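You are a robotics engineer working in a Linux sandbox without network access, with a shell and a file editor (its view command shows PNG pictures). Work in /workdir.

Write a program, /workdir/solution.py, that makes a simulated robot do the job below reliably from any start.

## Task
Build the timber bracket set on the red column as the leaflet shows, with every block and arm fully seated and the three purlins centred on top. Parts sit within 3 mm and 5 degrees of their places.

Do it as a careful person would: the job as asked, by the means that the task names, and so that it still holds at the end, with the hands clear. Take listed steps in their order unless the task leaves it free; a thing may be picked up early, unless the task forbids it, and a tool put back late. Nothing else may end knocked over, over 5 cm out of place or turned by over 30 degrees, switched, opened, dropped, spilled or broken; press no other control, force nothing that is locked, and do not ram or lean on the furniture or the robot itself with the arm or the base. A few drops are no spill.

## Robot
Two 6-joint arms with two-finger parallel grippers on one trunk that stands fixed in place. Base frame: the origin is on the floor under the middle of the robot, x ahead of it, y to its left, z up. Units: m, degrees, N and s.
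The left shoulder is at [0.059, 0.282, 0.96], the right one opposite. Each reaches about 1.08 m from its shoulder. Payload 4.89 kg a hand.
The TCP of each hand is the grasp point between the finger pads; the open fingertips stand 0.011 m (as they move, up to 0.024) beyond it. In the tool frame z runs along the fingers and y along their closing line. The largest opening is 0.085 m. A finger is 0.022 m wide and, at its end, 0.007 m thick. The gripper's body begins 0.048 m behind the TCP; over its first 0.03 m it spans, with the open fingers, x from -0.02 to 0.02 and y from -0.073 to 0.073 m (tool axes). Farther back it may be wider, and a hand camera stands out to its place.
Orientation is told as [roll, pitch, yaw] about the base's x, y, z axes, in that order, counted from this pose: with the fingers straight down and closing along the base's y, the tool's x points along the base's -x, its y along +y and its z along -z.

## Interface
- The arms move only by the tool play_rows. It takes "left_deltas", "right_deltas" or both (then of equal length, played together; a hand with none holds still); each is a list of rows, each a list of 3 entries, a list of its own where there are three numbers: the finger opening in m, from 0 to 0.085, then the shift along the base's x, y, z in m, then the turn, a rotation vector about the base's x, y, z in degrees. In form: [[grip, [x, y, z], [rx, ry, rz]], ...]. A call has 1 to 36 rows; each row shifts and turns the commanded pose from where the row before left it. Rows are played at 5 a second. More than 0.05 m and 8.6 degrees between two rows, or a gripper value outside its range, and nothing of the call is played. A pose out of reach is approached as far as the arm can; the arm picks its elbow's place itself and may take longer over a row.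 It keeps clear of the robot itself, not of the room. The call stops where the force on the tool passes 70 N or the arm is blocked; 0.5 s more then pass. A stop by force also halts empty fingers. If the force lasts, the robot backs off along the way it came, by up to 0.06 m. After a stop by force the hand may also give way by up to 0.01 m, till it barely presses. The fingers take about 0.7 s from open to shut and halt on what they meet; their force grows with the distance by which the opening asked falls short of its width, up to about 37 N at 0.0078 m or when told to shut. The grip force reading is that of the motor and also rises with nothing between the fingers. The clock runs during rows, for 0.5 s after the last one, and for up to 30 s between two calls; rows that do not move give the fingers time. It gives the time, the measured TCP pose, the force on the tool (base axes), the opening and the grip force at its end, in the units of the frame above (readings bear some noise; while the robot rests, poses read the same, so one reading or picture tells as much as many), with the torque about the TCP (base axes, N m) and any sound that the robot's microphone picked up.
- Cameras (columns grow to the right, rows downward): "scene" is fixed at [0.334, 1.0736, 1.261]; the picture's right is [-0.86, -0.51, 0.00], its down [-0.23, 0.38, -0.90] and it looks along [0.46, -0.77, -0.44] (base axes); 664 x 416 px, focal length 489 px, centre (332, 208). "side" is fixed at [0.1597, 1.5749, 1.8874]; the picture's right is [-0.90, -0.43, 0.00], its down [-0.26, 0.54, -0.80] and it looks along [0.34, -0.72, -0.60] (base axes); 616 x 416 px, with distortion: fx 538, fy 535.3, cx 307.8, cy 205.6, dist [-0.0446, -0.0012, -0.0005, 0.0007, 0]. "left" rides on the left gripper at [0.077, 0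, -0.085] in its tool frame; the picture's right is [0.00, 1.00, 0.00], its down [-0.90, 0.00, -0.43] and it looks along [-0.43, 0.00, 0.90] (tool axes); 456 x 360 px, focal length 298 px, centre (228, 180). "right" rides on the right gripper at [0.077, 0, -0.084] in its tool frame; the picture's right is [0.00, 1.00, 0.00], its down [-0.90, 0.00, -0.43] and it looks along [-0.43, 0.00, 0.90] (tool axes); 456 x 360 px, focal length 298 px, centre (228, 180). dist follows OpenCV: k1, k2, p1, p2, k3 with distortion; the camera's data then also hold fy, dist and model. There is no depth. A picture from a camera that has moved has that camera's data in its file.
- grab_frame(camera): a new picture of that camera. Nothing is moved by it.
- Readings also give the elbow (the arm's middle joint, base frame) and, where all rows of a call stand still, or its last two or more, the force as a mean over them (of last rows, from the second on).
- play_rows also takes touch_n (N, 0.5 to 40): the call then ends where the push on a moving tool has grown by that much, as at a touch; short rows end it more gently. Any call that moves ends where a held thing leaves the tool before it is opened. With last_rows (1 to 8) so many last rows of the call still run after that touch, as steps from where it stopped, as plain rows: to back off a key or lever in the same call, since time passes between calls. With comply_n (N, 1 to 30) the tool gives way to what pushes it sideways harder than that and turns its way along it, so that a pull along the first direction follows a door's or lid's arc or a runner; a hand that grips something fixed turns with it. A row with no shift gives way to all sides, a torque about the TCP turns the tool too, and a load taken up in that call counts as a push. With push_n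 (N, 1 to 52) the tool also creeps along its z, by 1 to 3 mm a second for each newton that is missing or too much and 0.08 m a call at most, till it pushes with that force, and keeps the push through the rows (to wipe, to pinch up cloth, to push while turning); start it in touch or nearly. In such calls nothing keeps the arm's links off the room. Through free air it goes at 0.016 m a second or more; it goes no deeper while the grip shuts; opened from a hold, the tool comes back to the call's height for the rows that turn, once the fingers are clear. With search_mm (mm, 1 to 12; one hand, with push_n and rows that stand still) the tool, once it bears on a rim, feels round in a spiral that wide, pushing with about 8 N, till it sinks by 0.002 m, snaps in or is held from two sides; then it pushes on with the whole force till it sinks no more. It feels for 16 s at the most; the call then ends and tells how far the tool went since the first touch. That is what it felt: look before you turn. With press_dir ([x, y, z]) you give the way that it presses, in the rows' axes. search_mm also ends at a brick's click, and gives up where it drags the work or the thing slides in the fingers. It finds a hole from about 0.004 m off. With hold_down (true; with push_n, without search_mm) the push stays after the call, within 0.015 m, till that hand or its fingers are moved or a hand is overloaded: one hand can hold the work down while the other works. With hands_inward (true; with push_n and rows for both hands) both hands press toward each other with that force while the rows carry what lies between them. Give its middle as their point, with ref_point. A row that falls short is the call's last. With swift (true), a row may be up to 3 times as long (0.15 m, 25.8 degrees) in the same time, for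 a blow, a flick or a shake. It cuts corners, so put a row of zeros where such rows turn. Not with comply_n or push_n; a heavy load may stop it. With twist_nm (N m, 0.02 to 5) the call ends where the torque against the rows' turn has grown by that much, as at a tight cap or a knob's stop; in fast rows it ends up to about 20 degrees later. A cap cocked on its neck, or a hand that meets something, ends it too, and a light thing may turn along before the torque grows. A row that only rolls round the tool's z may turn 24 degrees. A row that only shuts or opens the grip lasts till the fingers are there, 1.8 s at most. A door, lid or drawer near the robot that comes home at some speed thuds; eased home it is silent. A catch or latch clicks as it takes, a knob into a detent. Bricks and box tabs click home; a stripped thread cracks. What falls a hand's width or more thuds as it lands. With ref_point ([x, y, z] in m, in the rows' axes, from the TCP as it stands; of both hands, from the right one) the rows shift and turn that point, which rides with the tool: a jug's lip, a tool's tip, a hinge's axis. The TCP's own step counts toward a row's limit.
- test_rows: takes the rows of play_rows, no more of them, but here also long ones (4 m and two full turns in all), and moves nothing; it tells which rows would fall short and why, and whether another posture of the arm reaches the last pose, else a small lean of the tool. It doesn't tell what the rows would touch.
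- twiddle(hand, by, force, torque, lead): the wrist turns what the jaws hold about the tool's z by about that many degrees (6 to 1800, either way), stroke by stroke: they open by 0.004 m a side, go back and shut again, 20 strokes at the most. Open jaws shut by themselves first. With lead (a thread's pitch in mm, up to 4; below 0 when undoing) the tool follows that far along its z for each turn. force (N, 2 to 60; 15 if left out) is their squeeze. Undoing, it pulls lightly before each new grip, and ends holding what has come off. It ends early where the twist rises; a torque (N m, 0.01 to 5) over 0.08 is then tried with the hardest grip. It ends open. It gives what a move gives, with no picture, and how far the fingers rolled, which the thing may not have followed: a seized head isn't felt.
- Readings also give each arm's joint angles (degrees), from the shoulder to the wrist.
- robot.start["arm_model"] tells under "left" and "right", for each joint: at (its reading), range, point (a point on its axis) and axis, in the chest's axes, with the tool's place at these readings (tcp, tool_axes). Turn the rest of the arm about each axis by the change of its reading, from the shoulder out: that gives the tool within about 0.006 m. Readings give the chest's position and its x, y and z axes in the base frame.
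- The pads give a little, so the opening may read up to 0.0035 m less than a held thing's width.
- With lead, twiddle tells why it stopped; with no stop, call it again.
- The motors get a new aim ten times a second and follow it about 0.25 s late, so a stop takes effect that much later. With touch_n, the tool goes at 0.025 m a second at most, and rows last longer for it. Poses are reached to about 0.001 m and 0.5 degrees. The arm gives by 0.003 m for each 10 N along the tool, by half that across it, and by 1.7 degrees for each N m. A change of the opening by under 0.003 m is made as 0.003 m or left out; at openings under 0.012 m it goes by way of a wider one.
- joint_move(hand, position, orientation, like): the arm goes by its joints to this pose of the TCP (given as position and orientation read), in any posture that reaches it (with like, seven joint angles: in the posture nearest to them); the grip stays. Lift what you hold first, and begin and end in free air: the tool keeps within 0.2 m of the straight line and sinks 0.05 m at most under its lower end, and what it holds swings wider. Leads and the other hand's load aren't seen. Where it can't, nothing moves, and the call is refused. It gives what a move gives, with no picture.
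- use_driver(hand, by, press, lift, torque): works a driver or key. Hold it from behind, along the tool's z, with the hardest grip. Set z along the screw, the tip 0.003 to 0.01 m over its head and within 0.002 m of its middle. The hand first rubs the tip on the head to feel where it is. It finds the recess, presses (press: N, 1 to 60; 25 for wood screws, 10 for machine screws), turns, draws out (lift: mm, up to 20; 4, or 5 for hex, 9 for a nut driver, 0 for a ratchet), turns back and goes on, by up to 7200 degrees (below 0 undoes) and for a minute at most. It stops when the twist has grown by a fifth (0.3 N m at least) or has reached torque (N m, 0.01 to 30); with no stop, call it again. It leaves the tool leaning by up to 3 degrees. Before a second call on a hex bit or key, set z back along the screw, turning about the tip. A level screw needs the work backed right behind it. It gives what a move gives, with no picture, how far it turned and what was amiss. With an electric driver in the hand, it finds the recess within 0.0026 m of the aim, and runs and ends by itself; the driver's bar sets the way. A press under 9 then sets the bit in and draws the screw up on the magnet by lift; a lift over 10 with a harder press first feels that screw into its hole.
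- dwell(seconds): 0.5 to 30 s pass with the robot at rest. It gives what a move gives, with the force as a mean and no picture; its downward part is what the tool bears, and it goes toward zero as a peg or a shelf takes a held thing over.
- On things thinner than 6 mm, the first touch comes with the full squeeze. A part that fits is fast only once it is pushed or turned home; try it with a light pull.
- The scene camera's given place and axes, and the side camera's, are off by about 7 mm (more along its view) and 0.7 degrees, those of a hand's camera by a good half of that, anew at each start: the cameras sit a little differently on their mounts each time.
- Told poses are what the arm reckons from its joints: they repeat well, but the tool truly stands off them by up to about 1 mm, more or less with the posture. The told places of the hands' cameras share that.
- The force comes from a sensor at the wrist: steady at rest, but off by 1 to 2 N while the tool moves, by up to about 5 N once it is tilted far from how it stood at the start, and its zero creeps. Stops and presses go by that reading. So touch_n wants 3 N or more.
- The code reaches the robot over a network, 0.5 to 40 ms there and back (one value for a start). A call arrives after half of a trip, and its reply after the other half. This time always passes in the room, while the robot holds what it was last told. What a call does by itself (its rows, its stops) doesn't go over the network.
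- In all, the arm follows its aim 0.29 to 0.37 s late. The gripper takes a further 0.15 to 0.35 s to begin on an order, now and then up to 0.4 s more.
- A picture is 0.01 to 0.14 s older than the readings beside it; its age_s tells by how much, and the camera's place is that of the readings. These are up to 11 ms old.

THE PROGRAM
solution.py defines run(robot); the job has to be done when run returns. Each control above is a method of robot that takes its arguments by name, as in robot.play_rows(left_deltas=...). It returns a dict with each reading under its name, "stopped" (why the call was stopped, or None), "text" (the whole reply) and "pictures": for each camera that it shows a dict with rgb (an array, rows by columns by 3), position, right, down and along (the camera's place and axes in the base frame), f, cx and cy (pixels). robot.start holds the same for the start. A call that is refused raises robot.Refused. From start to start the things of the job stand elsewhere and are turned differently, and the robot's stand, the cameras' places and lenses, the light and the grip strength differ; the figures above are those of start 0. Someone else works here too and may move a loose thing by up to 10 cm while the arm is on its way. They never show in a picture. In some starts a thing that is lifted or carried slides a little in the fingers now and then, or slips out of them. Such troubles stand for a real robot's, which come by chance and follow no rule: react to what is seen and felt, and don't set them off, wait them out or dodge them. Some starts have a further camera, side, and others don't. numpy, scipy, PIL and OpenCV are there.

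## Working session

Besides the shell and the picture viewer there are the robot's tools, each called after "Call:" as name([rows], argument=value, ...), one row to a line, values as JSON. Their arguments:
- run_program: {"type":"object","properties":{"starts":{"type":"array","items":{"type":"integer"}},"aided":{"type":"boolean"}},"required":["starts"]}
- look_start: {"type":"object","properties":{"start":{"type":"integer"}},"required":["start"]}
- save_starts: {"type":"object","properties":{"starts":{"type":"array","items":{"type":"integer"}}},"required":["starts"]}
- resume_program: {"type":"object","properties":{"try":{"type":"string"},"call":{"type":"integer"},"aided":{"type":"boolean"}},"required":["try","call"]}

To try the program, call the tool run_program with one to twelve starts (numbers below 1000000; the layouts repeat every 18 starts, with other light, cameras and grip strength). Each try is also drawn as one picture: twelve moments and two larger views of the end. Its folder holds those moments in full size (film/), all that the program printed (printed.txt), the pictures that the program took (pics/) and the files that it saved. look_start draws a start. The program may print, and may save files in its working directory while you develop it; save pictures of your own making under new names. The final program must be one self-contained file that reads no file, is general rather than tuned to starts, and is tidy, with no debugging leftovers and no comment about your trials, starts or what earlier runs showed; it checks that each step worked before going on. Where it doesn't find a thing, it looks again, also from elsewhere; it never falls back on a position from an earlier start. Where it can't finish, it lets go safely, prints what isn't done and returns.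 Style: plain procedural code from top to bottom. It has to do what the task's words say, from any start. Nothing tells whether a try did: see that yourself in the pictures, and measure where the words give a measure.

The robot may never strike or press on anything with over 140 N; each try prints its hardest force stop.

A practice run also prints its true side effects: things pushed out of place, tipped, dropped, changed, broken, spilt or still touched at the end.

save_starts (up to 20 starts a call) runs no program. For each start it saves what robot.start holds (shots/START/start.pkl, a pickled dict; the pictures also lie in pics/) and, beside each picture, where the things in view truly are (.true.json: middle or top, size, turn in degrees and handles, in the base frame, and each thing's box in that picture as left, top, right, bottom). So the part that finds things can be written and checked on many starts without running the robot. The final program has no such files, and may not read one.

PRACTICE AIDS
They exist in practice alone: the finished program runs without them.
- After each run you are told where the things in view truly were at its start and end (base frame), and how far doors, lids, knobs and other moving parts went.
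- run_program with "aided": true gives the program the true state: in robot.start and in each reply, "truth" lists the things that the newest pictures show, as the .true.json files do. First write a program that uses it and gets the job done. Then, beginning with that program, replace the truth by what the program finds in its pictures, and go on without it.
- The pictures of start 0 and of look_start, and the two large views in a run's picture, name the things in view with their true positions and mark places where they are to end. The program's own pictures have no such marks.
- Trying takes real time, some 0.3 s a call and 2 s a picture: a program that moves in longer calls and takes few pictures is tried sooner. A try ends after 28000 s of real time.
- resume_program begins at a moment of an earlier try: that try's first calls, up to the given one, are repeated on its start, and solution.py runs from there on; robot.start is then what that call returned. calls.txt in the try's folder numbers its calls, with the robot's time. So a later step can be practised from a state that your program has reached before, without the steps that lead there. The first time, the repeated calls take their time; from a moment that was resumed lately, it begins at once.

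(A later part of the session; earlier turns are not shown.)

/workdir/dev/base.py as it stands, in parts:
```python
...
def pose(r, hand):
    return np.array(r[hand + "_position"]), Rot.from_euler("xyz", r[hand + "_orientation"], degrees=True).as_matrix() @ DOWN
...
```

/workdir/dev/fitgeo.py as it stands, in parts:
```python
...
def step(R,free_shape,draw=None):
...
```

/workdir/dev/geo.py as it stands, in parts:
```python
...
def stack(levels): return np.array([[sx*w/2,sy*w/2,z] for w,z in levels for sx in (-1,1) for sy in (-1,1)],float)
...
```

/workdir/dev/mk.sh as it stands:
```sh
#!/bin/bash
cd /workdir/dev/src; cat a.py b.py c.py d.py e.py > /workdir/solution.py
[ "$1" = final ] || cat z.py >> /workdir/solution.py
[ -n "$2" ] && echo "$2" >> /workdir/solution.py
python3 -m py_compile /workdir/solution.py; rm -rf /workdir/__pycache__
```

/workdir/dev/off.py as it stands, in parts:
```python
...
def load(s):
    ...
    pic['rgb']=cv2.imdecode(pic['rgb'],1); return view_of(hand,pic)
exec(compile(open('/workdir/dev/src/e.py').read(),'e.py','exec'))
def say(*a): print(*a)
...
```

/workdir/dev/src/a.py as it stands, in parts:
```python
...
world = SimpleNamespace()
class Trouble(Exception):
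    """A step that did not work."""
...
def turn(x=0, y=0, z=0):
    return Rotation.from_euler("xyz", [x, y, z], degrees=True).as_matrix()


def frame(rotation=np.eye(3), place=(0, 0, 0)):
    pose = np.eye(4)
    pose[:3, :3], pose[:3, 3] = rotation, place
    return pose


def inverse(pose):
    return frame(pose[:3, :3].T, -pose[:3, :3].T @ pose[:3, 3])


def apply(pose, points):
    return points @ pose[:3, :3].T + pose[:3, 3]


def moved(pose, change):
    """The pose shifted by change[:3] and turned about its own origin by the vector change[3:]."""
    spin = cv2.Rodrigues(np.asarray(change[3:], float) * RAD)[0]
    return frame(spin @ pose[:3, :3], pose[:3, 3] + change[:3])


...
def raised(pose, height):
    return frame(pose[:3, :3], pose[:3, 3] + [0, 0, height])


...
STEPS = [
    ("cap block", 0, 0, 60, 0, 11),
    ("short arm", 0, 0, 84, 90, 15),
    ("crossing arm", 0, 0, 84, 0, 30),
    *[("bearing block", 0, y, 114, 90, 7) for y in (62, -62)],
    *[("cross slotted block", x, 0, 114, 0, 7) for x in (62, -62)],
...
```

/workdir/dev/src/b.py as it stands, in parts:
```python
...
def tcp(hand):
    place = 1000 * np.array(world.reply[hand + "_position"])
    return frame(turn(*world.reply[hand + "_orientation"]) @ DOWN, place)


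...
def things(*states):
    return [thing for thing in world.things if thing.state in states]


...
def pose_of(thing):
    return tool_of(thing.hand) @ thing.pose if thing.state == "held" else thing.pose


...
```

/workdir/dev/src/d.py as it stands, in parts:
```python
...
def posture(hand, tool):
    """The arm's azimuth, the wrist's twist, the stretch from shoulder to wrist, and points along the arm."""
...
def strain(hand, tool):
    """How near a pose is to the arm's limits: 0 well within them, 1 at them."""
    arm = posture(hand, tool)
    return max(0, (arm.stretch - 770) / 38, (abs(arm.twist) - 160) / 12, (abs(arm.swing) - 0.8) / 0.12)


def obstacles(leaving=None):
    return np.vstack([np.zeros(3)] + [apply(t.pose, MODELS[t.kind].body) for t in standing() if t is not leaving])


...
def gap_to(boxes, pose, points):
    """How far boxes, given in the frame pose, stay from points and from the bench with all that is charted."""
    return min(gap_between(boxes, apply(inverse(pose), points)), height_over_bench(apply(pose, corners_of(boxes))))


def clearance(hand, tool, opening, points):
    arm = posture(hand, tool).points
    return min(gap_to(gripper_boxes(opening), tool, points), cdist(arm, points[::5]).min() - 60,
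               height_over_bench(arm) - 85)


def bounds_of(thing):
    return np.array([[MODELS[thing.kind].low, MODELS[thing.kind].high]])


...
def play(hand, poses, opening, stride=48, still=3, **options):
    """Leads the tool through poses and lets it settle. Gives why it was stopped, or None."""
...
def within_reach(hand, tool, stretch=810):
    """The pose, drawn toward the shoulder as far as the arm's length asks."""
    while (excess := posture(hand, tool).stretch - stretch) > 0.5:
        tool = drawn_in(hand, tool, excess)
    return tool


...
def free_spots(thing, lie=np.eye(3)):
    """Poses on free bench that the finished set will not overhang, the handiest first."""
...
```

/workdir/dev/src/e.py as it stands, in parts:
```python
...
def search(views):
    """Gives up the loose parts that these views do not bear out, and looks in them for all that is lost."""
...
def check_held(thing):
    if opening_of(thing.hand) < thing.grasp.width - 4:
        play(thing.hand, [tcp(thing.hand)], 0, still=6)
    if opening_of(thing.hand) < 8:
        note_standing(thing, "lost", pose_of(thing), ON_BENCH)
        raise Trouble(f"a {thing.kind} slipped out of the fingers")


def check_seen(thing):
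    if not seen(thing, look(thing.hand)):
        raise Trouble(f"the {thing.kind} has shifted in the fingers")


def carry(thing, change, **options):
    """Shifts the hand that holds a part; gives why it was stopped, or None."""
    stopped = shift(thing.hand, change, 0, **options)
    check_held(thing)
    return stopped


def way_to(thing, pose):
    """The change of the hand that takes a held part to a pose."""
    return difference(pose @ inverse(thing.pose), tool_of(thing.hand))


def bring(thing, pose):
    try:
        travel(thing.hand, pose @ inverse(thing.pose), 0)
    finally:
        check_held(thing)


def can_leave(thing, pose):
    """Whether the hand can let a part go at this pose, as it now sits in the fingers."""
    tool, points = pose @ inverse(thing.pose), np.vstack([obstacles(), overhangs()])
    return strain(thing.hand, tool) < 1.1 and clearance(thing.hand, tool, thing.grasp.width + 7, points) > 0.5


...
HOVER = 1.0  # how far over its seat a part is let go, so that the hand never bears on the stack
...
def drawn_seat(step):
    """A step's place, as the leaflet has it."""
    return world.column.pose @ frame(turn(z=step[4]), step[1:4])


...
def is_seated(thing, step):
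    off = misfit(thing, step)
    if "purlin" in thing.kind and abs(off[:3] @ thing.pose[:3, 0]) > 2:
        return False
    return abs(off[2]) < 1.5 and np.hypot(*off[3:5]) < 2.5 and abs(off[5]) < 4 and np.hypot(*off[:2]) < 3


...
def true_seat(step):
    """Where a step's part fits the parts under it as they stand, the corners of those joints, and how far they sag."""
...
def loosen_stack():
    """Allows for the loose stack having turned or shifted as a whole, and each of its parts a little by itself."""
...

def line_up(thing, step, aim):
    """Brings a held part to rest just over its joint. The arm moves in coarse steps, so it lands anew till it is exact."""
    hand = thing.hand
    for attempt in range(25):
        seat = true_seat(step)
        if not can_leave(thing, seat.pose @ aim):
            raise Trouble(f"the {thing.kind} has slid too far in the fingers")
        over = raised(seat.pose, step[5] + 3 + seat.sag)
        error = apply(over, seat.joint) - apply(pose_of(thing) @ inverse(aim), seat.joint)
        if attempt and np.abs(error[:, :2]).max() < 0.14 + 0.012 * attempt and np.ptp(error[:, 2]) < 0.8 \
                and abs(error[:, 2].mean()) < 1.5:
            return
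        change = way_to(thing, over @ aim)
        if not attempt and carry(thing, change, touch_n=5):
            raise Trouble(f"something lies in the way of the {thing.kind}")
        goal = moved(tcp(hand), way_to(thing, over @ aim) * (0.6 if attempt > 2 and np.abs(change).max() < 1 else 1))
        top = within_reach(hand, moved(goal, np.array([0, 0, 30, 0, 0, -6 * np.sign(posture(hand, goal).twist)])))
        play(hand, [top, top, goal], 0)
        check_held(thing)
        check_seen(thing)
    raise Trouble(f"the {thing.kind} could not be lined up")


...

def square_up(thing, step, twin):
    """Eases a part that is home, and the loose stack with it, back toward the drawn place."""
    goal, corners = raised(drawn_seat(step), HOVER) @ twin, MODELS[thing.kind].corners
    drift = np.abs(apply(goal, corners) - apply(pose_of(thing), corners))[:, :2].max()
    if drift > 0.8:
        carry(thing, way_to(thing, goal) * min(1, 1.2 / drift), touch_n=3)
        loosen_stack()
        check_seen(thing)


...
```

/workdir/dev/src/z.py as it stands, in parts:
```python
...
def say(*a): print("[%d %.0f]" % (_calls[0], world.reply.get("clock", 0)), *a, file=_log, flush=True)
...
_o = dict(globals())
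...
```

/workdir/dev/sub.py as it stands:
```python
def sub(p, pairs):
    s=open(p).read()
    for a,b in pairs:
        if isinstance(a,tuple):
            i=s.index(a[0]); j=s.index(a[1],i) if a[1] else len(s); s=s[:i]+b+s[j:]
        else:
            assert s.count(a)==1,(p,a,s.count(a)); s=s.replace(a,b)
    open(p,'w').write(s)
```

View /workdir/runs/018_start15/film.png

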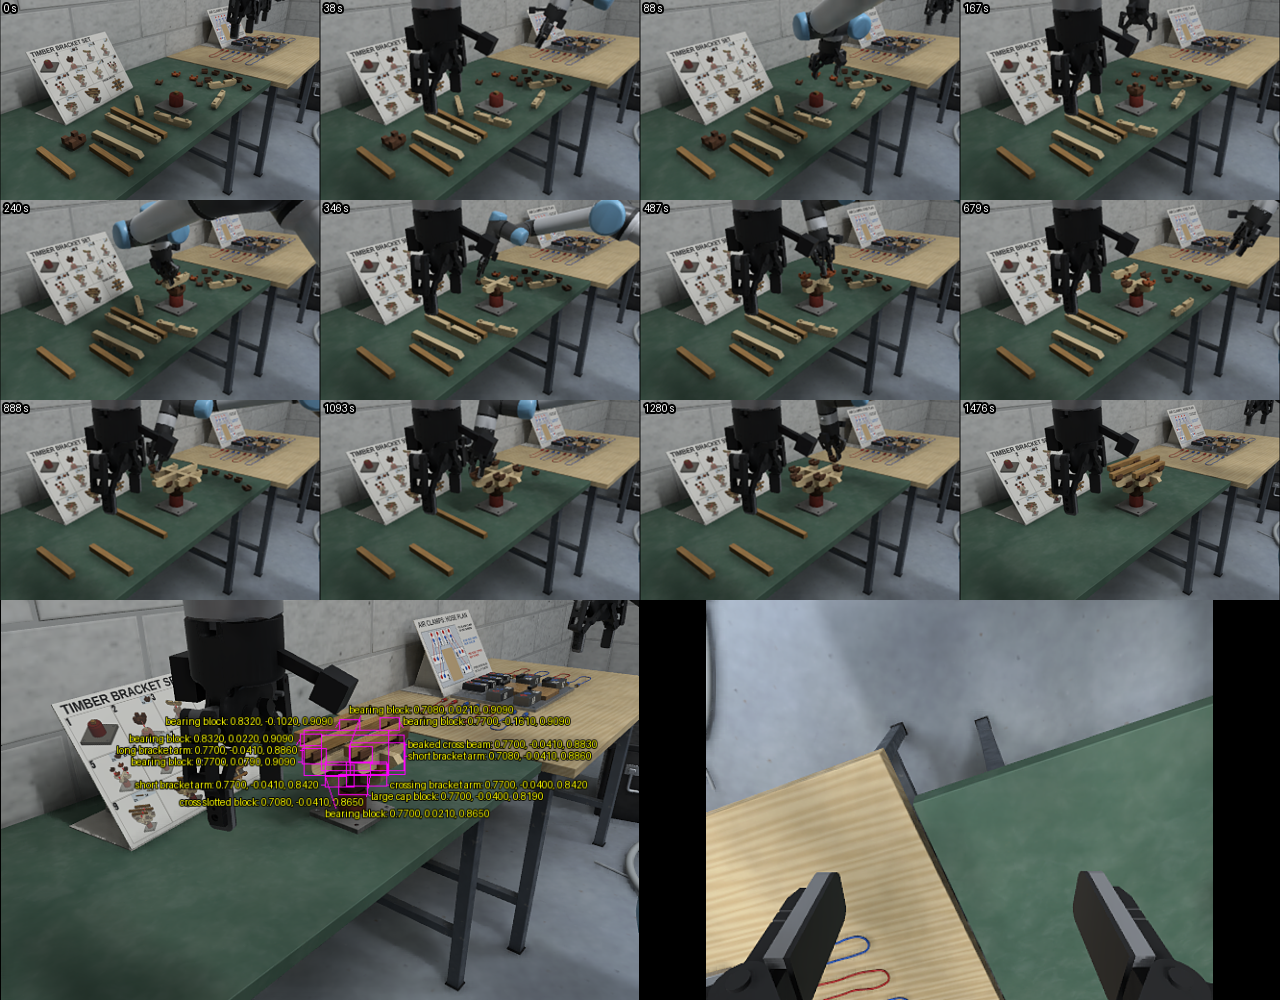

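```bash
cd /workdir; cat dev/jam.py | head -30; python3 dev/jam.py 018_start15 15 16 2>&1 | cut -c1-220; python3 dev/jam.py 018_start16 3 2>&1 | cut -c1-220
```

```text
import re,sys,glob,numpy as np
np.set_printoptions(precision=2,suppress=True,linewidth=220,floatmode='fixed',sign=' ')
want=[int(a) for a in sys.argv[2:]]
for f in sorted(glob.glob(f'/workdir/runs/{sys.argv[1]}_start*/dev.txt')):
    st=None; row=None
    for l in open(f):
        if m:=re.search(r'STEP (\d+)',l):
            if row: print(row)
            row=None; st=int(m[1])
        if st not in want: continue
        if m:=re.search(r'PICK.*\] (.*)',l): pk=m[1][:16]
        if m:=re.search(r'play (\w+) (\w+) \d+ \[(.*?)\] err \S+ F \[(.*?)\]',l):
            F=np.array(m[4].split(),float); last=m[2]
            if m[2]=='line_up':
                F0=F
                if row: print(row)
                row=None
            if m[2]=='lower':
                if row is None: row=f"{f.split('/')[-2][4:]:8s} {st} {pk:16s} pre {off[[0,1,5]]}"
                row+=f" | F{np.round(F-F0,1)}"+('S' if 'stopped' in l else ' ')
        if m:=re.search(r'off seat \[(.*?)\]',l):
            off=np.array(m[1].split(),float)
            if last=='lower': row+=f"{off[:3]}"
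        if 'LOWER FAILED' in l: row+=' FAIL'
```

```bash
cd /workdir; python3 dev/jam.py 018 15 16 3 4 2>&1 | cut -c1-200 | sed 's/  */ /g'
```

```text
start12 3 left t18 o4 h7 c pre [-0.09 0.91 -0.02] | F[-0.40 -0.40 0.70] [-0.18 0.52 4.18] | F[-0.20 -0.50 0.20] [ 0.39 1.05 1.18]
start12 4 right t18 o-4 h1 pre [-0.18 -1.12 -0.07] | F[-0.00 0.30 0.60] [-0.05 -1.08 4.58] | F[-0.10 -0.30 0.40] [-0.06 -1.29 0.94]
start12 15 right t30 o-4 h9 pre [ 0.09 0.94 -0.07] | F[-0.20 -0.40 0.20] [ 0.18 0.44 4.63] | F[-0.10 -0.90 0.30] [ 0.10 0.81 1.51]
start12 16 right t18 o-4 h1 pre [ 0.02 -1.00 -0.16] | F[-0.80 -0.00 1.10] [ 0.18 -0.47 4.78] | F[-0.60 0.60 0.40] [ 0.12 -0.11 0.81]
start13 3 left t12 o-4 h10 pre [ 0.15 1.17 0.07] | F[ 0.10 -0.80 0.00] [ 0.36 1.22 4.17] | F[-0.40 -0.40 -0.00] [ 0.32 1.12 1.25]
start13 4 right t18 o-4 h1 pre [-0.07 -1.02 0.19] | F[-0.30 0.10 1.00] [-0.24 -0.81 4.56] | F[ 0.10 0.30 -0.10] [ 0.45 -0.35 1.26]
start13 15 left t18 o-4 h11 pre [ 0.12 1.06 -0.15] | F[-0.20 -0.60 0.50] [-0.04 0.87 4.13] | F[-0.30 -0.40 0.20] [ 0.42 1.16 1.31]
start13 16 right t18 o-4 h1 pre [-0.08 -1.06 0.15] | F[ 0.10 0.00 1.10] [ 0.29 -0.96 4.21] | F[-0.20 0.80 0.60] [ 0.17 -0.90 1.15]
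start14 3 left t18 o-4 h11 pre [ 0.01 1.04 -0.02] | F[ 0.50 0.10 -0.30] [ 0.11 1.05 4.08] | F[ 0.50 0.30 -0.10] [ 0.05 1.15 0.96]
start14 4 right t18 o0 h11 pre [ 0.17 -0.84 0.05] | F[-0.20 0.50 0.30] [ 0.22 -0.67 4.71] | F[-0.60 1.10 -0.20] [ 0.28 -1.03 0.13]
start14 15 left t24 o-4 h8 pre [ 0.03 1.22 0.07] | F[-0.70 -0.50 -0.20] [ 0.11 0.58 3.83] | F[-0.70 -0.70 0.10] [ 0.07 0.88 2.04]
start14 16 right t18 o-4 h1 pre [-0.08 -1.25 0.17] | F[ 0.10 -0.10 1.50] [ 0.01 -1.04 4.28] FAIL
start14 16 right t18 o-4 h1 pre [-0.50 -0.96 -0.00] | F[-0.30 0.30 1.40] [-0.20 -0.85 4.35] | F[-0.80 1.00 0.50] [ 0.16 -0.90 0.62]
start15 3 right t0 o0 h7 c pre [ 0.05 0.99 0.12] | F[ 0.20 -0.20 1.00] [-0.08 0.33 4.40] | F[ 0.10 -0.60 0.60] [-0.26 1.30 0.20]
start15 4 right t18 o-4 h1 pre [ 0.03 -1.28 -0.02] | F[-0.30 0.10 0.80] [-0.20 -0.66 4.31] | F[-0.30 -0.10 0.40] [-0.05 -0.20 0.48]
start15 15 right t18 o-4 h1 pre [ 0.04 1.11 -0.16] | F[-0.30 -0.10 0.40] [-0.16 0.71 4.43] | F[-0.60 -0.90 0.10] [-0.14 2.65 1.55] FAIL
start15 15 right t18 o-4 h1 pre [-0.25 1.14 0.15] | F[-0.30 0.40 1.70] [-0.35 0.83 4.86] FAIL
start15 15 right t18 o-4 h1 pre [ 0.40 1.01 -0.06] | F[-0.40 0.10 1.50] [ 0.48 0.94 4.60] | F[-0.60 0.20 2.00] [ 0.56 0.24 1.34] FAIL
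start15 15 right t18 o-4 h1 pre [ 0.12 1.64 -0.06] | F[-0.40 0.40 1.40] [ 0.07 1.08 4.64] | F[-0.20 0.90 2.10] [-0.24 2.03 1.82] FAIL
start15 15 right t18 o-4 h1 pre [-0.08 0.74 0.07] | F[ 0.00 0.30 0.50] [ 0.11 1.79 4.83] | F[-0.10 0.30 0.60] [ 0.06 1.24 0.78]
start15 16 right t18 o-4 h1 pre [-0.00 -1.10 0.28] | F[-0.40 -0.60 1.70] [ 0.23 -0.51 5.12] FAIL
start15 16 right t18 o-4 h1 pre [-0.41 -1.07 0.01] | F[-0.30 -0.70 1.90] [-0.50 -1.47 4.34] FAIL
start15 16 right t18 o-4 h1 pre [ 0.55 -1.16 0.23] | F[-0.10 -0.40 1.60] [ 0.58 -1.35 4.53] FAIL
start15 16 right t18 o-4 h1 pre [ 0.10 -0.48 0.01] | F[-0.60 -0.40 1.10] [ 0.24 -1.11 5.12] | F[-0.40 0.20 1.10] [-0.25 0.16 1.22]
start16 3 left t18 o0 h11 pre [ 0.19 1.24 0.08] | F[-0.10 -0.40 1.60] [ 0.01 2.73 5.03] FAIL
start16 3 left t18 o0 h11 pre [-0.45 1.01 0.20] | F[ 0.80 2.10 2.00] [-0.79 1.24 5.46] FAIL
start16 3 left t18 o0 h11 pre [ 0.28 1.19 -0.18] | F[-0.50 1.40 3.20] [ 0.09 1.24 5.25] FAIL
start16 3 left t18 o0 h11 pre [-0.10 1.71 -0.10] | F[ 0.20 1.30 2.00] [-0.25 2.08 5.19] FAIL
start16 3 left t18 o0 h11 pre [-0.16 0.76 -0.03] | F[-0.60 1.70 2.60] [-0.07 1.28 5.88] FAIL
start16 3 left t18 o0 h11 pre [-0.88 0.99 -0.07] | F[-0.20 -0.30 -0.10] [-0.47 0.70 4.35] | F[-0.20 -0.20 -0.30] [-0.43 0.36 1.34]
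start16 4 left t18 o-4 h11 pre [-0.11 -1.12 -0.04] | F[ 0.40 1.70 1.00] [-0.17 -0.47 4.20] | F[ 0.00 1.80 0.40] [ 0.41 -0.86 1.30]
start16 15 right t30 o-4 h9 pre [ 0.09 1.07 -0.15] | F[ 0.10 0.20 1.10] [ 0.13 0.61 4.48] | F[-0.10 -0.40 0.60] [ 0.28 1.36 0.98]
start16 16 right t0 o0 h7 c pre [-0.03 -1.24 0.02] | F[ 0.30 0.50 0.50] [ 0.23 -0.99 4.27] | F[ 0.50 0.80 0.20] [ 0.41 -0.57 1.06]
start17 3 left t18 o-4 h11 pre [ 0.14 1.05 -0.07] | F[-1.00 -0.10 0.60] [ 0.04 1.15 5.41] | F[-0.50 0.40 0.30] [ 0.06 1.13 0.46]
start17 4 left t18 o-4 h11 pre [ 0.10 -1.21 0.28] | F[-0.10 0.20 0.50] [ 0.22 -1.68 4.20] | F[ 0.00 0.10 0.60] [ 0.11 -1.59 1.64]
start17 15 left t18 o-4 h11 pre [ 0.05 1.26 0.17] | F[ 0.00 0.00 1.20] [ 0.12 1.07 4.57] | F[-0.10 -0.90 0.80] [ 0.02 0.84 0.69]
start17 16 right t18 o-4 h1 pre [ 0.18 -1.16 0.04] | F[-0.30 0.20 0.70] [ 0.13 -1.04 4.56] | F[-0.50 0.60 0.70] [ 0.18 -0.73 0.79]
start3 3 left t18 o-4 h11 pre [-0.11 1.15 -0.09] | F[-0.60 -0.10 0.20] [ 0.12 1.06 4.43] | F[-0.50 0.00 0.10] [ 0.17 1.13 1.18]
start3 4 left t18 o-4 h11 pre [-0.01 -1.13 0.19] | F[-0.30 0.20 0.40] [-0.13 -0.43 4.15] | F[-0.00 1.20 0.40] [-0.18 -1.02 1.50]
start3 15 left t18 o-4 h11 pre [ 0.01 1.21 0.31] | F[-0.40 -0.10 0.60] [ 0.03 1.12 5.02] | F[-0.30 -0.10 0.50] [ 0.01 0.86 1.00]
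start3 16 right t18 o-4 h1 pre [-0.02 -1.08 -0.28] | F[ 0.10 -0.20 1.50] [-0.14 -0.94 4.45] FAIL
start3 16 right t18 o-4 h1 pre [-0.44 -1.08 0.22] | F[-0.00 0.30 1.10] [-0.23 -0.96 4.52] | F[-0.00 0.60 0.40] [ 0.03 -0.78 1.59]
start8 3 left t24 o-4 h8 pre [-0.08 1.32 -0.05] | F[-0.30 -0.10 0.30] [-0.11 1.21 5.24] | F[-0.50 0.20 0.30] [-0.06 0.96 0.52]
start8 4 right t18 o-4 h1 pre [ 0.03 -1.18 -0.17] | F[-0.10 -0.00 0.70] [ 0.23 -0.79 4.57] | F[-0.00 0.30 0.10] [ 0.25 -0.54 0.93]
start8 15 right t24 o-4 h8 pre [ 0.02 1.00 0.13] | F[-0.40 0.00 0.70] [-0.16 0.73 4.50] | F[-0.10 -0.50 0.30] [ 0.56 0.91 0.98]
start8 16 right t18 o-4 h1 pre [-0.04 -1.02 -0.04] | F[-0.60 0.50 0.40] [-0.03 -1.00 4.85] | F[ 0.00 0.30 0.30] [ 0.04 -0.81 0.26]
```

```bash
cd /workdir; grep "STEP 1[156]" runs/018_start15/dev.txt; awk '/STEP 3 /,/STEP 4 /' runs/018_start16/dev.txt | grep -v "^.*play left line_up" | cut -c1-170 | sed 's/  */ /g' | sed -n 1,50p
```

```text
[495 836] STEP 11 ('bearing block', 62, 62, 158, 90, 7)
[649 1062] STEP 15 ('bearing block', 0, 120, 158, 90, 7)
[750 1199] STEP 16 ('bearing block', 0, -120, 158, 90, 7)
[198 359] STEP 3 ('bearing block', 0, 62, 114, 90, 7)
[198 359] PICK advance bearing block [867.61 112.7 739.63] left t18 o0 h11 c1.9 open 50
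[199 367] play left pick 13 [872.1 118.4 813.8] err 0.4 F [ 0.25 2.15 -0.79] w 50.0 
[200 367] look 75 pick sway [ 0.34 -0.25 -0.15 0.01 0.07 -0.02]
[200 367] cap block built sup 0.97 size 51 surp 20.2 [ 0.13 0.07 -0.01 -0.17 -1.06 -0.1 ]
[201 368] play left pick 1 [872. 118.5 807.7] err 0.5 F [0.61 1.65 0.19] w 50.0 
[202 371] play left pick 1 [871.1 117.7 772.2] err 0.5 F [-0.03 1.73 0.19] w 50.0 
[203 373] play left grip 1 [871.1 117.7 772.3] err 0.1 F [-0.1 1.85 0.23] w 34.0 
[204 374] play left pick 1 [870.9 117.5 814.6] err 0.3 F [-0.05 1.86 0.21] w 34.0 
[205 381] play left bring 24 [770.4 115.6 925.5] err 0.6 F [ 0.49 -0.52 -0.93] w 34.0 
[206 381] look 76 insert sway [ 0.04 -0.16 0.15 -0.01 0.05 -0.03]
[206 381] bearing b held sup 0.93 size 129 surp 1.6 [ 0.03 -0.1 -0.16 0.53 -0.02 0.01]
[206 381] held [-0.8 0.08 0.4 ] 0.4 off seat [ 0.56 -0.12 39.41 0.39 -0.24 -0.14] sag 0.22
[209 385] look 77 line_up sway [-0.2 -0.16 0.09 -0.01 0.07 -0.02]
[209 385] bearing b held sup 0.94 size 134 surp 0.5 [ 0.02 0.07 0.11 0.26 -0.05 -0.03]
[209 385] held [-0.78 0.07 0.47] 0.5 off seat [-0.35 1.32 9.92 -0.14 -0.15 -0.01] sag 0.20
[211 387] look 78 line_up sway [ 0.16 -0.17 0.22 -0.06 0.02 -0.04]
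[211 387] short arm loose sup 0.99 size 82 surp 17.7 [-0.84 0.37 -0.01 -0. -0. -0.14]
[211 387] bearing b held sup 0.93 size 134 surp 1.0 [ 0.02 0.06 0.05 0.34 -0.03 0. ]
[211 387] held [-0.76 0.04 0.55] 0.5 off seat [ 0.27 1.26 10.29 0.19 0.07 0.26] sag 0.19
[213 389] look 79 line_up sway [ 0.11 0.01 0.12 -0.05 0.04 -0.06]
[213 389] bearing b held sup 0.94 size 134 surp 1.2 [0.01 0.04 0.01 0.33 0.01 0.04]
[213 389] held [-0.75 0.04 0.61] 0.6 off seat [-0.25 1.04 10.46 0.06 0.09 -0.14] sag 0.18
[215 391] look 80 line_up sway [-0.06 -0.07 0.13 -0.05 0.05 -0.06]
[215 391] bearing b held sup 0.96 size 134 surp 1.2 [ 0.01 0.03 -0.04 0.32 0. 0.01]
[215 391] held [-0.75 0.05 0.66] 0.7 off seat [-0.17 0.77 9.76 0.02 0.01 -0.16] sag 0.16
[217 393] look 81 line_up sway [-0.1 -0.08 0.09 -0.06 0.06 -0.03]
[217 393] bearing b held sup 0.93 size 134 surp 0.7 [ 0.01 0. -0.07 0.21 -0.02 -0.01]
[217 393] held [-0.75 0.06 0.69] 0.7 off seat [ 0.03 0.85 9.9 0.04 -0.08 -0.16] sag 0.15
[219 395] look 82 line_up sway [-0. 0.06 0.06 -0.05 0.05 -0.02]
[219 395] bearing b held sup 0.92 size 134 surp 0.6 [ 0.02 -0.08 -0.15 -0.01 -0.04 -0.05]
[219 395] held [-0.76 0.06 0.69] 0.7 off seat [-0.01 1.52 10.15 -0.05 0.28 0.16] sag 0.14
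[221 397] look 83 line_up sway [-0.19 0.05 0.02 -0.05 0.06 -0.01]
[221 397] cap block built sup 0.90 size 19 surp 41.3 [ 0. -0.12 0.07 0.24 0.41 1.49]
[221 397] bearing b held sup 0.95 size 134 surp 0.7 [ 0.01 -0.03 -0.05 0.11 -0.02 -0.02]
[221 397] held [-0.76 0.06 0.71] 0.7 off seat [-0.21 0.84 10.22 0.05 -0.2 -0.08] sag 0.13
[223 399] look 84 line_up sway [-0.26 0.07 0.02 -0.08 0.06 -0.03]
[223 399] bearing b held sup 0.91 size 134 surp 1.2 [ 0.01 -0.01 -0.06 0.22 -0.02 -0.04]
[223 399] held [-0.77 0.07 0.73] 0.7 off seat [ 0.19 1.24 10.2 0.04 -0.2 0.08] sag 0.12
[224 401] play left lower 1 [770. 117.3 891.4] err 0.6 F [-0.07 -1.09 0.55] w 34.0 
[225 401] look 85 lower sway [-0.02 -0.01 -0.03 -0.08 0.06 -0.03]
[225 401] short arm built sup 0.88 size 65 surp 33.9 [-0.33 -0.78 0.23 1.16 -0.29 -0.24]
[225 401] bearing b held sup 0.91 size 134 surp 0.7 [ 0.01 -0.04 -0.09 0.1 -0.03 -0.03]
[225 401] held [-0.77 0.06 0.74] 0.7 off seat [ 0.01 2.73 5.03 -0.04 -0.21 0.31] sag 1.86
[225 401] LOWER FAILED
[226 404] play left insert 1 [770. 117.3 925.9] err 0.5 F [-0.26 -0.42 -0.26] w 34.0 
[227 404] look 86 insert sway [-0.06 -0.09 0.08 -0.09 0.06 -0.05]
[227 404] bearing b held sup 0.93 size 130 surp 0.3 [ 0. -0.05 -0.14 0.02 -0.03 -0.03]
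[227 404] held [-0.78 0.07 0.74] 0.7 off seat [ 0.2 2.64 39.65 0.05 -0.22 0.06] sag 0.12
[230 409] look 87 line_up sway [-0.01 0.22 -0. -0.15 0.05 -0.05]
```

```bash
cd /workdir; python3 - <<'EOF'
import cv2,numpy as np
ims=[cv2.imread(f'runs/018_start16/ov/{n:03d}.jpg') for n in (84,85)]
ims=[cv2.resize(i[200:640,230:690],None,fx=1.7,fy=1.7,interpolation=cv2.INTER_CUBIC) for i in ims]
cv2.imwrite('dev/a.png',np.hstack(ims))
EOF
awk '/STEP 3 /,/STEP 4 /' runs/018_start16/dev.txt | grep -A3 "look.* lower" | grep -v "^--" | cut -c1-170 | sed 's/  */ /g' | grep -v "bearing b" | head -40
```

```text
[225 401] look 85 lower sway [-0.02 -0.01 -0.03 -0.08 0.06 -0.03]
[225 401] short arm built sup 0.88 size 65 surp 33.9 [-0.33 -0.78 0.23 1.16 -0.29 -0.24]
[225 401] held [-0.77 0.06 0.74] 0.7 off seat [ 0.01 2.73 5.03 -0.04 -0.21 0.31] sag 1.86
[236 415] look 90 lower sway [-0.05 0.24 -0.11 -0.19 0.04 0.01]
[236 415] held [-0.77 0.07 0.79] 0.8 off seat [-0.79 1.24 5.46 0.29 -0.06 0.05] sag 0.20
[236 415] LOWER FAILED
[259 441] look 101 lower sway [ 0.01 0.27 -0.07 -0.17 0.05 -0.02]
[259 441] short arm built sup 0.98 size 69 surp 37.7 [-0.12 -0.09 -1.7 -0.92 0.04 -0.46]
[259 441] held [-0.82 0.06 0.75] 0.8 off seat [ 0.09 1.24 5.25 0.18 -0.09 0.2 ] sag 2.39
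[272 456] look 107 lower sway [-0. 0.26 0.06 -0.26 0.11 0.02]
[272 456] held [-0.84 0.03 0.69] 0.7 off seat [-0.25 2.08 5.19 0.23 -0.13 0.02] sag 0.68
[272 456] LOWER FAILED
[301 487] look 121 lower sway [-0.06 0.26 -0.23 -0.13 0.06 -0.02]
[301 487] held [-0.9 0.06 0.56] 0.6 off seat [-0.07 1.28 5.88 0.23 -0.02 -0.06] sag 0.66
[301 487] LOWER FAILED
[322 511] look 131 lower sway [-0.16 -0.18 -0.05 -0.03 0.06 -0.04]
[322 511] held [-0.93 0.05 0.48] 0.5 off seat [-0.47 0.7 4.35 0.05 -0.02 -0.51] sag 1.99
[323 513] play left lower 1 [768.8 116.4 887.8] err 0.3 F [-0.38 -0.53 -0.31] w 34.0 
[324 513] look 132 lower sway [ 0.05 -0.3 -0.05 -0.04 0.05 -0.04]
[324 513] held [-0.94 0.04 0.47] 0.5 off seat [-0.43 0.36 1.34 -0.07 -0.03 -0.07] sag 0.21
[325 514] play left square_up 1 [770.5 116.1 886.6] err 0.8 F [-0.78 -0.42 -0.29] w 34.0 
```

View /workdir/dev/a.png

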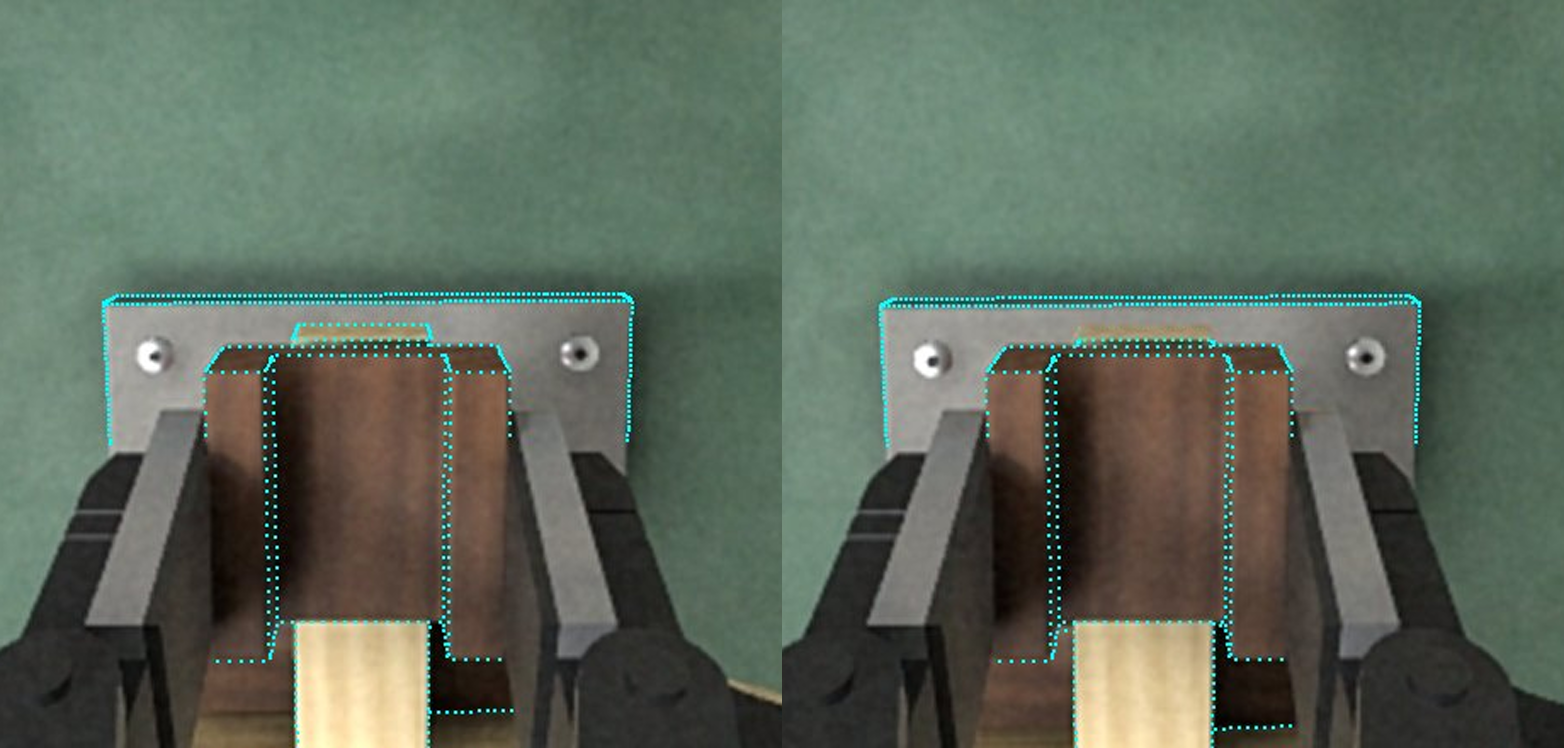

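```bash
cd /workdir; cat > dev/x7.txt <<'EOF'
def begin(robot):
    vars(world).update(pickle.load(open('/workdir/runs/018_start15/w0649.pkl','rb')))
    world.robot, world.reply = robot, robot.start
def upward_force(hand):
    a = _o["upward_force"](hand); b = world.reply[hand + "_wrist_force"][2]; out = []
    for k in range(3):
        r = world.robot.dwell(seconds=0.5); _calls[0] += 1; out.append(r.get(hand + "_mean force", r[hand + "_wrist_force"])[2])
    say("FORCE", a, b, out, sorted(k for k in r if "force" in k)); return out[0]
def inspect(): pass
def open_steps(): return [s for s in _o["open_steps"]() if "purlin" not in s[0]]
EOF
dev/mk.sh dev "$(cat dev/x7.txt)"
```

```text
(no output)
```

Call:
resume_program(try="018_start15", call=649)

```text
start 15: the program ran to its end; ended at 1177 s after 82 calls; force stops 0; side effects: none; picture: runs/019_start15/film.png
truly, at the start (base frame, m): large cap block middle [0.854, 0.398, 0.759], turned 6.0 degrees; short bracket arm middle [0.695, 0.08, 0.758], turned 9.0 degrees; crossing bracket arm middle [0.874, 0.079, 0.758], turned -37.0 degrees; cross slotted block middle [0.999, -0.33, 0.751], turned -78.0 degrees; cross slotted block middle [0.89, -0.342, 0.751], turned 17.0 degrees; bearing block middle [0.698, -0.465, 0.751], turned 4.0 degrees; bearing block middle [0.816, -0.367, 0.751], turned -133.0 degrees; long bracket arm middle [0.773, 0.219, 0.759], turned 1.0 degrees; short bracket arm middle [0.651, -0.185, 0.758], turned 104.0 degrees; short bracket arm middle [0.73, -0.355, 0.758], turned -119.0 degrees; beaked cross beam middle [0.736, 0.319, 0.755], turned 4.0 degrees; bearing block middle [0.994, -0.185, 0.751], turned -65.0 degrees; bearing block middle [0.904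, -0.469, 0.751], turned -144.0 degrees; bearing block middle [0.843, -0.485, 0.751], turned 3.0 degrees; bearing block middle [0.761, -0.478, 0.751], turned -23.0 degrees; bearing block middle [0.822, -0.295, 0.751], turned -54.0 degrees
truly, at the end (base frame, m): large cap block middle [0.77, -0.04, 0.819], turned -90.0 degrees; short bracket arm middle [0.832, -0.04, 0.886], turned 90.0 degrees; crossing bracket arm middle [0.77, -0.04, 0.842], turned 0.0 degrees; cross slotted block middle [0.708, -0.04, 0.865], turned 90.0 degrees; cross slotted block middle [0.832, -0.04, 0.865], turned 180.0 degrees; bearing block middle [0.708, 0.022, 0.909], turned 90.0 degrees; bearing block middle [0.832, 0.022, 0.909], turned 90.0 degrees; long bracket arm middle [0.77, -0.04, 0.886], turned 90.0 degrees; short bracket arm middle [0.77, -0.041, 0.842], turned 90.0 degrees; short bracket arm middle [0.708, -0.04, 0.886], turned -90.0 degrees; beaked cross beam middle [0.77, -0.04, 0.883], turned 180.0 degrees; bearing block middle [0.77, 0.021, 0.865], turned -90.0 degrees; bearing block middle [0.832, -0.102, 0.909], turned -90.0 degrees; bearing block middle [0.771, -0.16, 0.909], turned 90.0 degrees; bearing block middle [0.77, 0.08, 0.909], turned -90.0 degrees; bearing block middle [0.77, -0.103, 0.865], turned -90.0 degrees
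built 17 pictures 24 {'line': 12, 'fail': 0, 'reloc': 0}
```

```bash
cd /workdir; grep "FORCE\|play.* lower" runs/019_start15/dev.txt | cut -c1-200; cat dev/forces.py | head -20
```

```text
[34 1108] FORCE 0.36 0.4 [0.58, 0.59, 0.61] ['left_grasp_force', 'left_mean force', 'left_wrist_force', 'right_grasp_force', 'right_mean force', 'right_wrist_force']
[35 1113] play right lower 1 [770.1  78.6 935.9] err 0.3 F [ 1.09 -0.84  1.35] w 34.0 
[39 1113] FORCE 1.35 1.4 [1.29, 1.31, 1.29] ['left_grasp_force', 'left_mean force', 'left_wrist_force', 'right_grasp_force', 'right_mean force', 'right_wrist_force']
[40 1118] play right lower 1 [770.1  78.5 931.6] err 0.5 F [ 1.3  -1.29  1.12] w 34.0 
[44 1118] FORCE 1.12 1.1 [1.21, 1.17, 1.17] ['left_grasp_force', 'left_mean force', 'left_wrist_force', 'right_grasp_force', 'right_mean force', 'right_wrist_force']
[64 1150] FORCE -1.2 -0.9 [-0.92, -0.91, -0.97] ['left_grasp_force', 'left_mean force', 'left_wrist_force', 'right_grasp_force', 'right_mean force', 'right_wrist_force']
[65 1155] play right lower 1 [ 770.6 -161.6  935.2] err 0.8 F [-1.55  0.24  0.29] w 34.0 
[69 1155] FORCE 0.29 0.2 [0.24, 0.2, 0.18] ['left_grasp_force', 'left_mean force', 'left_wrist_force', 'right_grasp_force', 'right_mean force', 'right_wrist_force']
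[70 1160] play right lower 1 [ 771.2 -161.3  930.6] err 0.5 F [-1.33  0.44  0.45] w 34.0 
[74 1160] FORCE 0.45 0.6 [0.36, 0.36, 0.18] ['left_grasp_force', 'left_mean force', 'left_wrist_force', 'right_grasp_force', 'right_mean force', 'right_wrist_force']
import re,sys,glob,collections,numpy as np
np.set_printoptions(precision=1,suppress=True,linewidth=200)
D=collections.defaultdict(list)
for f in sorted(glob.glob(f'/workdir/runs/{sys.argv[1]}_start*/dev.txt')):
    st=None; first=False
    for l in open(f):
        if m:=re.search(r'STEP (\d+)',l): st=int(m[1]); first=True; cur=None
        if 'LOWER FAILED' in l: first=False
        if m:=re.search(r'play (\w+) (\w+) \d+ \[(.*?)\] err \S+ F \[(.*?)\]',l):
            F=np.array(m[4].split(),float); P=np.array(m[3].split(),float)
            if m[2]=='line_up': F0,P0=F,P; cur=None
            if m[2]=='lower' and first:
                if cur is None: cur=[]; D[st].append((m[1][0],cur))
                cur.append(np.r_[F-F0,(P-P0)[:2]])
for st in sorted(D):
    a=np.array([c[0] for h,c in D[st]]); b=np.array([c[-1] for h,c in D[st]])
    print(st,''.join(h for h,c in D[st]),'first F',a.mean(0)[:3],'sd',a.std(0)[:3],'| last F',b.mean(0)[:3],'sd',b.std(0)[:3],'| d',a.mean(0)[3:],a.std(0)[3:])
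```

```bash
cd /workdir; cat > dev/f2.py <<'EOF'
import re,sys,glob,collections,numpy as np
np.set_printoptions(precision=2,suppress=True,linewidth=200)
R=[]
for f in sorted(glob.glob(f'/workdir/runs/{sys.argv[1]}_start*/dev.txt')):
    prev=None
    for l in open(f):
        if m:=re.search(r'STEP (\d+)',l): st=int(m[1])
        if 'LOWER FAILED' in l: cur['fail']=1
        if m:=re.search(r'play (\w+) (\w+) (\d+) \[(.*?)\] err \S+ F \[(.*?)\]',l):
            F=float(m[5].split()[2])
            if m[2]=='line_up':
                if prev!='line_up': cur=dict(run=f.split('/')[-2][4:],st=st,slow=F,fast=[],low=[],fail=0); R.append(cur)
                else: cur['fast'].append(F)
            if m[2]=='lower': cur['low'].append(F)
            prev=m[2]
R=[r for r in R if r['low']]
for name,sel in (('blocks',lambda s:s in(3,4,5,6,11,12,13,14,15,16)),('arms',lambda s:s in(7,8,17,18)),('central',lambda s:s in (0,1,2,9,10,19))):
    a=np.array([[r['low'][0]-r['slow'],r['low'][0]-r['fast'][-1],r['low'][-1]-r['slow'],r['low'][-1]-r['fast'][-1],r['slow']-r['fast'][-1]] for r in R if not r['fail'] and sel(r['st'])])
    print(name,len(a),'first-slow first-fast last-slow last-fast slow-fast',a.mean(0),a.std(0),a.max(0))
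for r in R:
    if r['fail']: print(r['run'],r['st'],np.array(r['low'])-r['slow'],np.array(r['low'])-r['fast'][-1])
EOF
python3 dev/f2.py 018
```

```text
blocks 80 first-slow first-fast last-slow last-fast slow-fast [0.29 0.56 0.08 0.35 0.27] [0.39 0.36 0.35 0.28 0.36] [1.69 1.44 0.89 1.12 1.23]
arms 33 first-slow first-fast last-slow last-fast slow-fast [-0.06  0.31 -0.01  0.36  0.37] [0.29 0.28 0.3  0.28 0.29] [0.52 1.08 0.44 0.88 1.13]
central 48 first-slow first-fast last-slow last-fast slow-fast [0.13 0.29 0.25 0.41 0.16] [0.28 0.25 0.35 0.47 0.32] [0.84 1.22 1.43 1.81 1.04]
start14 16 [1.33] [1.54]
start15 15 [0.39 0.08] [0.4  0.09]
start15 15 [1.16] [1.69]
start15 15 [0.84 1.41] [1.46 2.03]
start15 15 [1.   1.75] [1.37 2.12]
start15 16 [1.16] [1.67]
start15 16 [1.16] [1.95]
start15 16 [1.01] [1.64]
start16 3 [1.7] [1.55]
start16 3 [2.35] [2.02]
start16 3 [3.32] [3.18]
start16 3 [1.91] [2.05]
start16 3 [1.76] [2.57]
start3 16 [0.73] [1.52]
```

```bash
cd /workdir/dev; python3 - <<'EOF'
from sub import sub
sub('src/e.py',[
(('def line_up(thing, step, aim):','def square_up'),'''def over_joint(step):
    seat = true_seat(step)
    return raised(seat.pose, step[5] + 3 + seat.sag)


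def line_up(thing, step, aim):
    """Brings a held part to rest just over its joint, landing anew till it is exact: the arm moves in coarse steps.

    Gives the upward force on the hand while the part hangs free.
    """
    hand = thing.hand
    if not can_leave(thing, true_seat(step).pose @ aim):
        raise Trouble(f"the {thing.kind} has slid too far in the fingers")
    if carry(thing, way_to(thing, over_joint(step) @ aim), touch_n=5):
        raise Trouble(f"something lies in the way of the {thing.kind}")
    unloaded = upward_force(hand)
    for attempt in range(25):
        change = way_to(thing, over_joint(step) @ aim)
        goal = moved(tcp(hand), change * (0.6 if attempt > 2 and np.abs(change).max() < 1 else 1))
        top = within_reach(hand, moved(goal, np.array([0, 0, 30, 0, 0, -6 * np.sign(posture(hand, goal).twist)])))
        play(hand, [top, top, goal], 0)
        check_held(thing)
        check_seen(thing)
        seat = true_seat(step)
        if not can_leave(thing, seat.pose @ aim):
            raise Trouble(f"the {thing.kind} has slid too far in the fingers")
        error = apply(over_joint(step), seat.joint) - apply(pose_of(thing) @ inverse(aim), seat.joint)
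        if np.abs(error[:, :2]).max() < 0.152 + 0.012 * attempt and np.ptp(error[:, 2]) < 0.8 \\
                and abs(error[:, 2].mean()) < 1.5:
            return unloaded
    raise Trouble(f"the {thing.kind} could not be lined up")


def lower(thing, step, aim, unloaded):
    """Lowers a lined-up part past each rim of its joint. Tells whether it went home without bearing on the stack."""
    rims, limit = (30, 15, 9) if step[5] == 30 else (step[5],), 1.5 if any(step[1:3]) else 3
    for stage, height in enumerate([rim - 2.5 for rim in rims] + [HOVER]):
        seat = true_seat(step)
        change = way_to(thing, raised(seat.pose, height) @ aim)
        stopped = carry(thing, change if stage else change * [0, 0, 1, 0, 0, 0], stride=2, touch_n=4)
        loosen_stack()
        check_seen(thing)
        caught = stopped or upward_force(thing.hand) > unloaded + limit
        if caught and way_to(thing, seat.pose @ aim)[2] < -0.7 or true_seat(step).sag > seat.sag + 1:
            return False
    return True


'''),
('''        line_up(thing, step, aim)
        if lower(thing, step, aim):''','''        unloaded = line_up(thing, step, aim)
        if lower(thing, step, aim, unloaded):'''),
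('np.hypot(*off[3:5]) < 2.5','np.hypot(*off[3:5]) < 3.5'),
('0.152 + 0.012','0.15 + 0.012'),
('attempt > 2 and','attempt > 2 and'),
])
EOF
cat > inject.txt <<'EOF'
_todo = {}
def begin(robot):
    _o["begin"](robot); world.rng = np.random.default_rng(int(robot.start["pictures"]["left"]["rgb"].sum()) + SEED)
    for k in world.rng.choice(20, COUNT, replace=False):
        modes = [m for m in MODES if not (m == "top" and "block" not in STEPS[k][0] or m == "side" and "purlin" in STEPS[k][0])]
        _todo[int(k)] = str(world.rng.choice(modes))
    print(sorted(_todo.items()))
def drop(thing, step, mode):
    rng, hand, pts = world.rng, thing.hand, obstacles(); spots = list(islice(free_spots(thing), 0, 300, 4))
    for _ in range(3000):
        yaw = turn(z=rng.uniform(0, 360)); spot = spots[rng.integers(len(spots))][:3, 3]
        if mode == "side": pose = frame(yaw @ turn(x=rng.choice([-1, 1]) * rng.uniform(58, 75)), spot + [0, 0, rng.uniform(70, 140)])
        if mode == "top": pose = frame(yaw @ turn(y=rng.choice([-1, 1]) * rng.uniform(105, 135)), spot + [0, 0, rng.uniform(100, 200)])
        if mode == "plate": pose = frame(yaw, world.column.pose[:3, 3] + turn(z=rng.uniform(0, 360)) @ [rng.uniform(45, 75), 0, rng.uniform(100, 240)])
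        if mode == "stack": pose = frame(turn(z=rng.normal(0, 15)) @ drawn_seat(step)[:3, :3], drawn_seat(step)[:3, 3] + [*rng.normal(0, 12, 2), step[5] + rng.uniform(25, 45)])
        if mode == "pile": pose = frame(yaw, rng.choice(things("loose") or [world.column]).pose[:3, 3] + [*rng.normal(0, 10, 2), rng.uniform(70, 150)])
        tool = pose @ inverse(thing.pose)
        if strain(hand, tool) < .5 and clearance(hand, tool, 70, pts) > 12 and gap_to(bounds_of(thing), pose, pts) > 12: break
    else: return
    bring(thing, pose); say("DROP", mode, thing.kind, pose[:3, 3]); play(hand, [tcp(hand)], min(85, thing.grasp.width + 25)); play(hand, [tcp(hand)], 0)
    world.troubles = 0; check_held(thing)
def insert(thing, step, goal):
    if STEPS.index(step) in _todo: drop(thing, step, _todo.pop(STEPS.index(step)))
    return _o["insert"](thing, step, goal)
EOF
./mk.sh dev "SEED, COUNT, MODES = 0, 7, ['side', 'side', 'top', 'pile', 'plate']
$(cat inject.txt)"; sed -n '/^def line_up/,/^def lower/p' src/e.py | head -5
```

```text
def line_up(thing, step, aim):
    """Brings a held part to rest just over its joint, landing anew till it is exact: the arm moves in coarse steps.

    Gives the upward force on the hand while the part hangs free.
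    """
```

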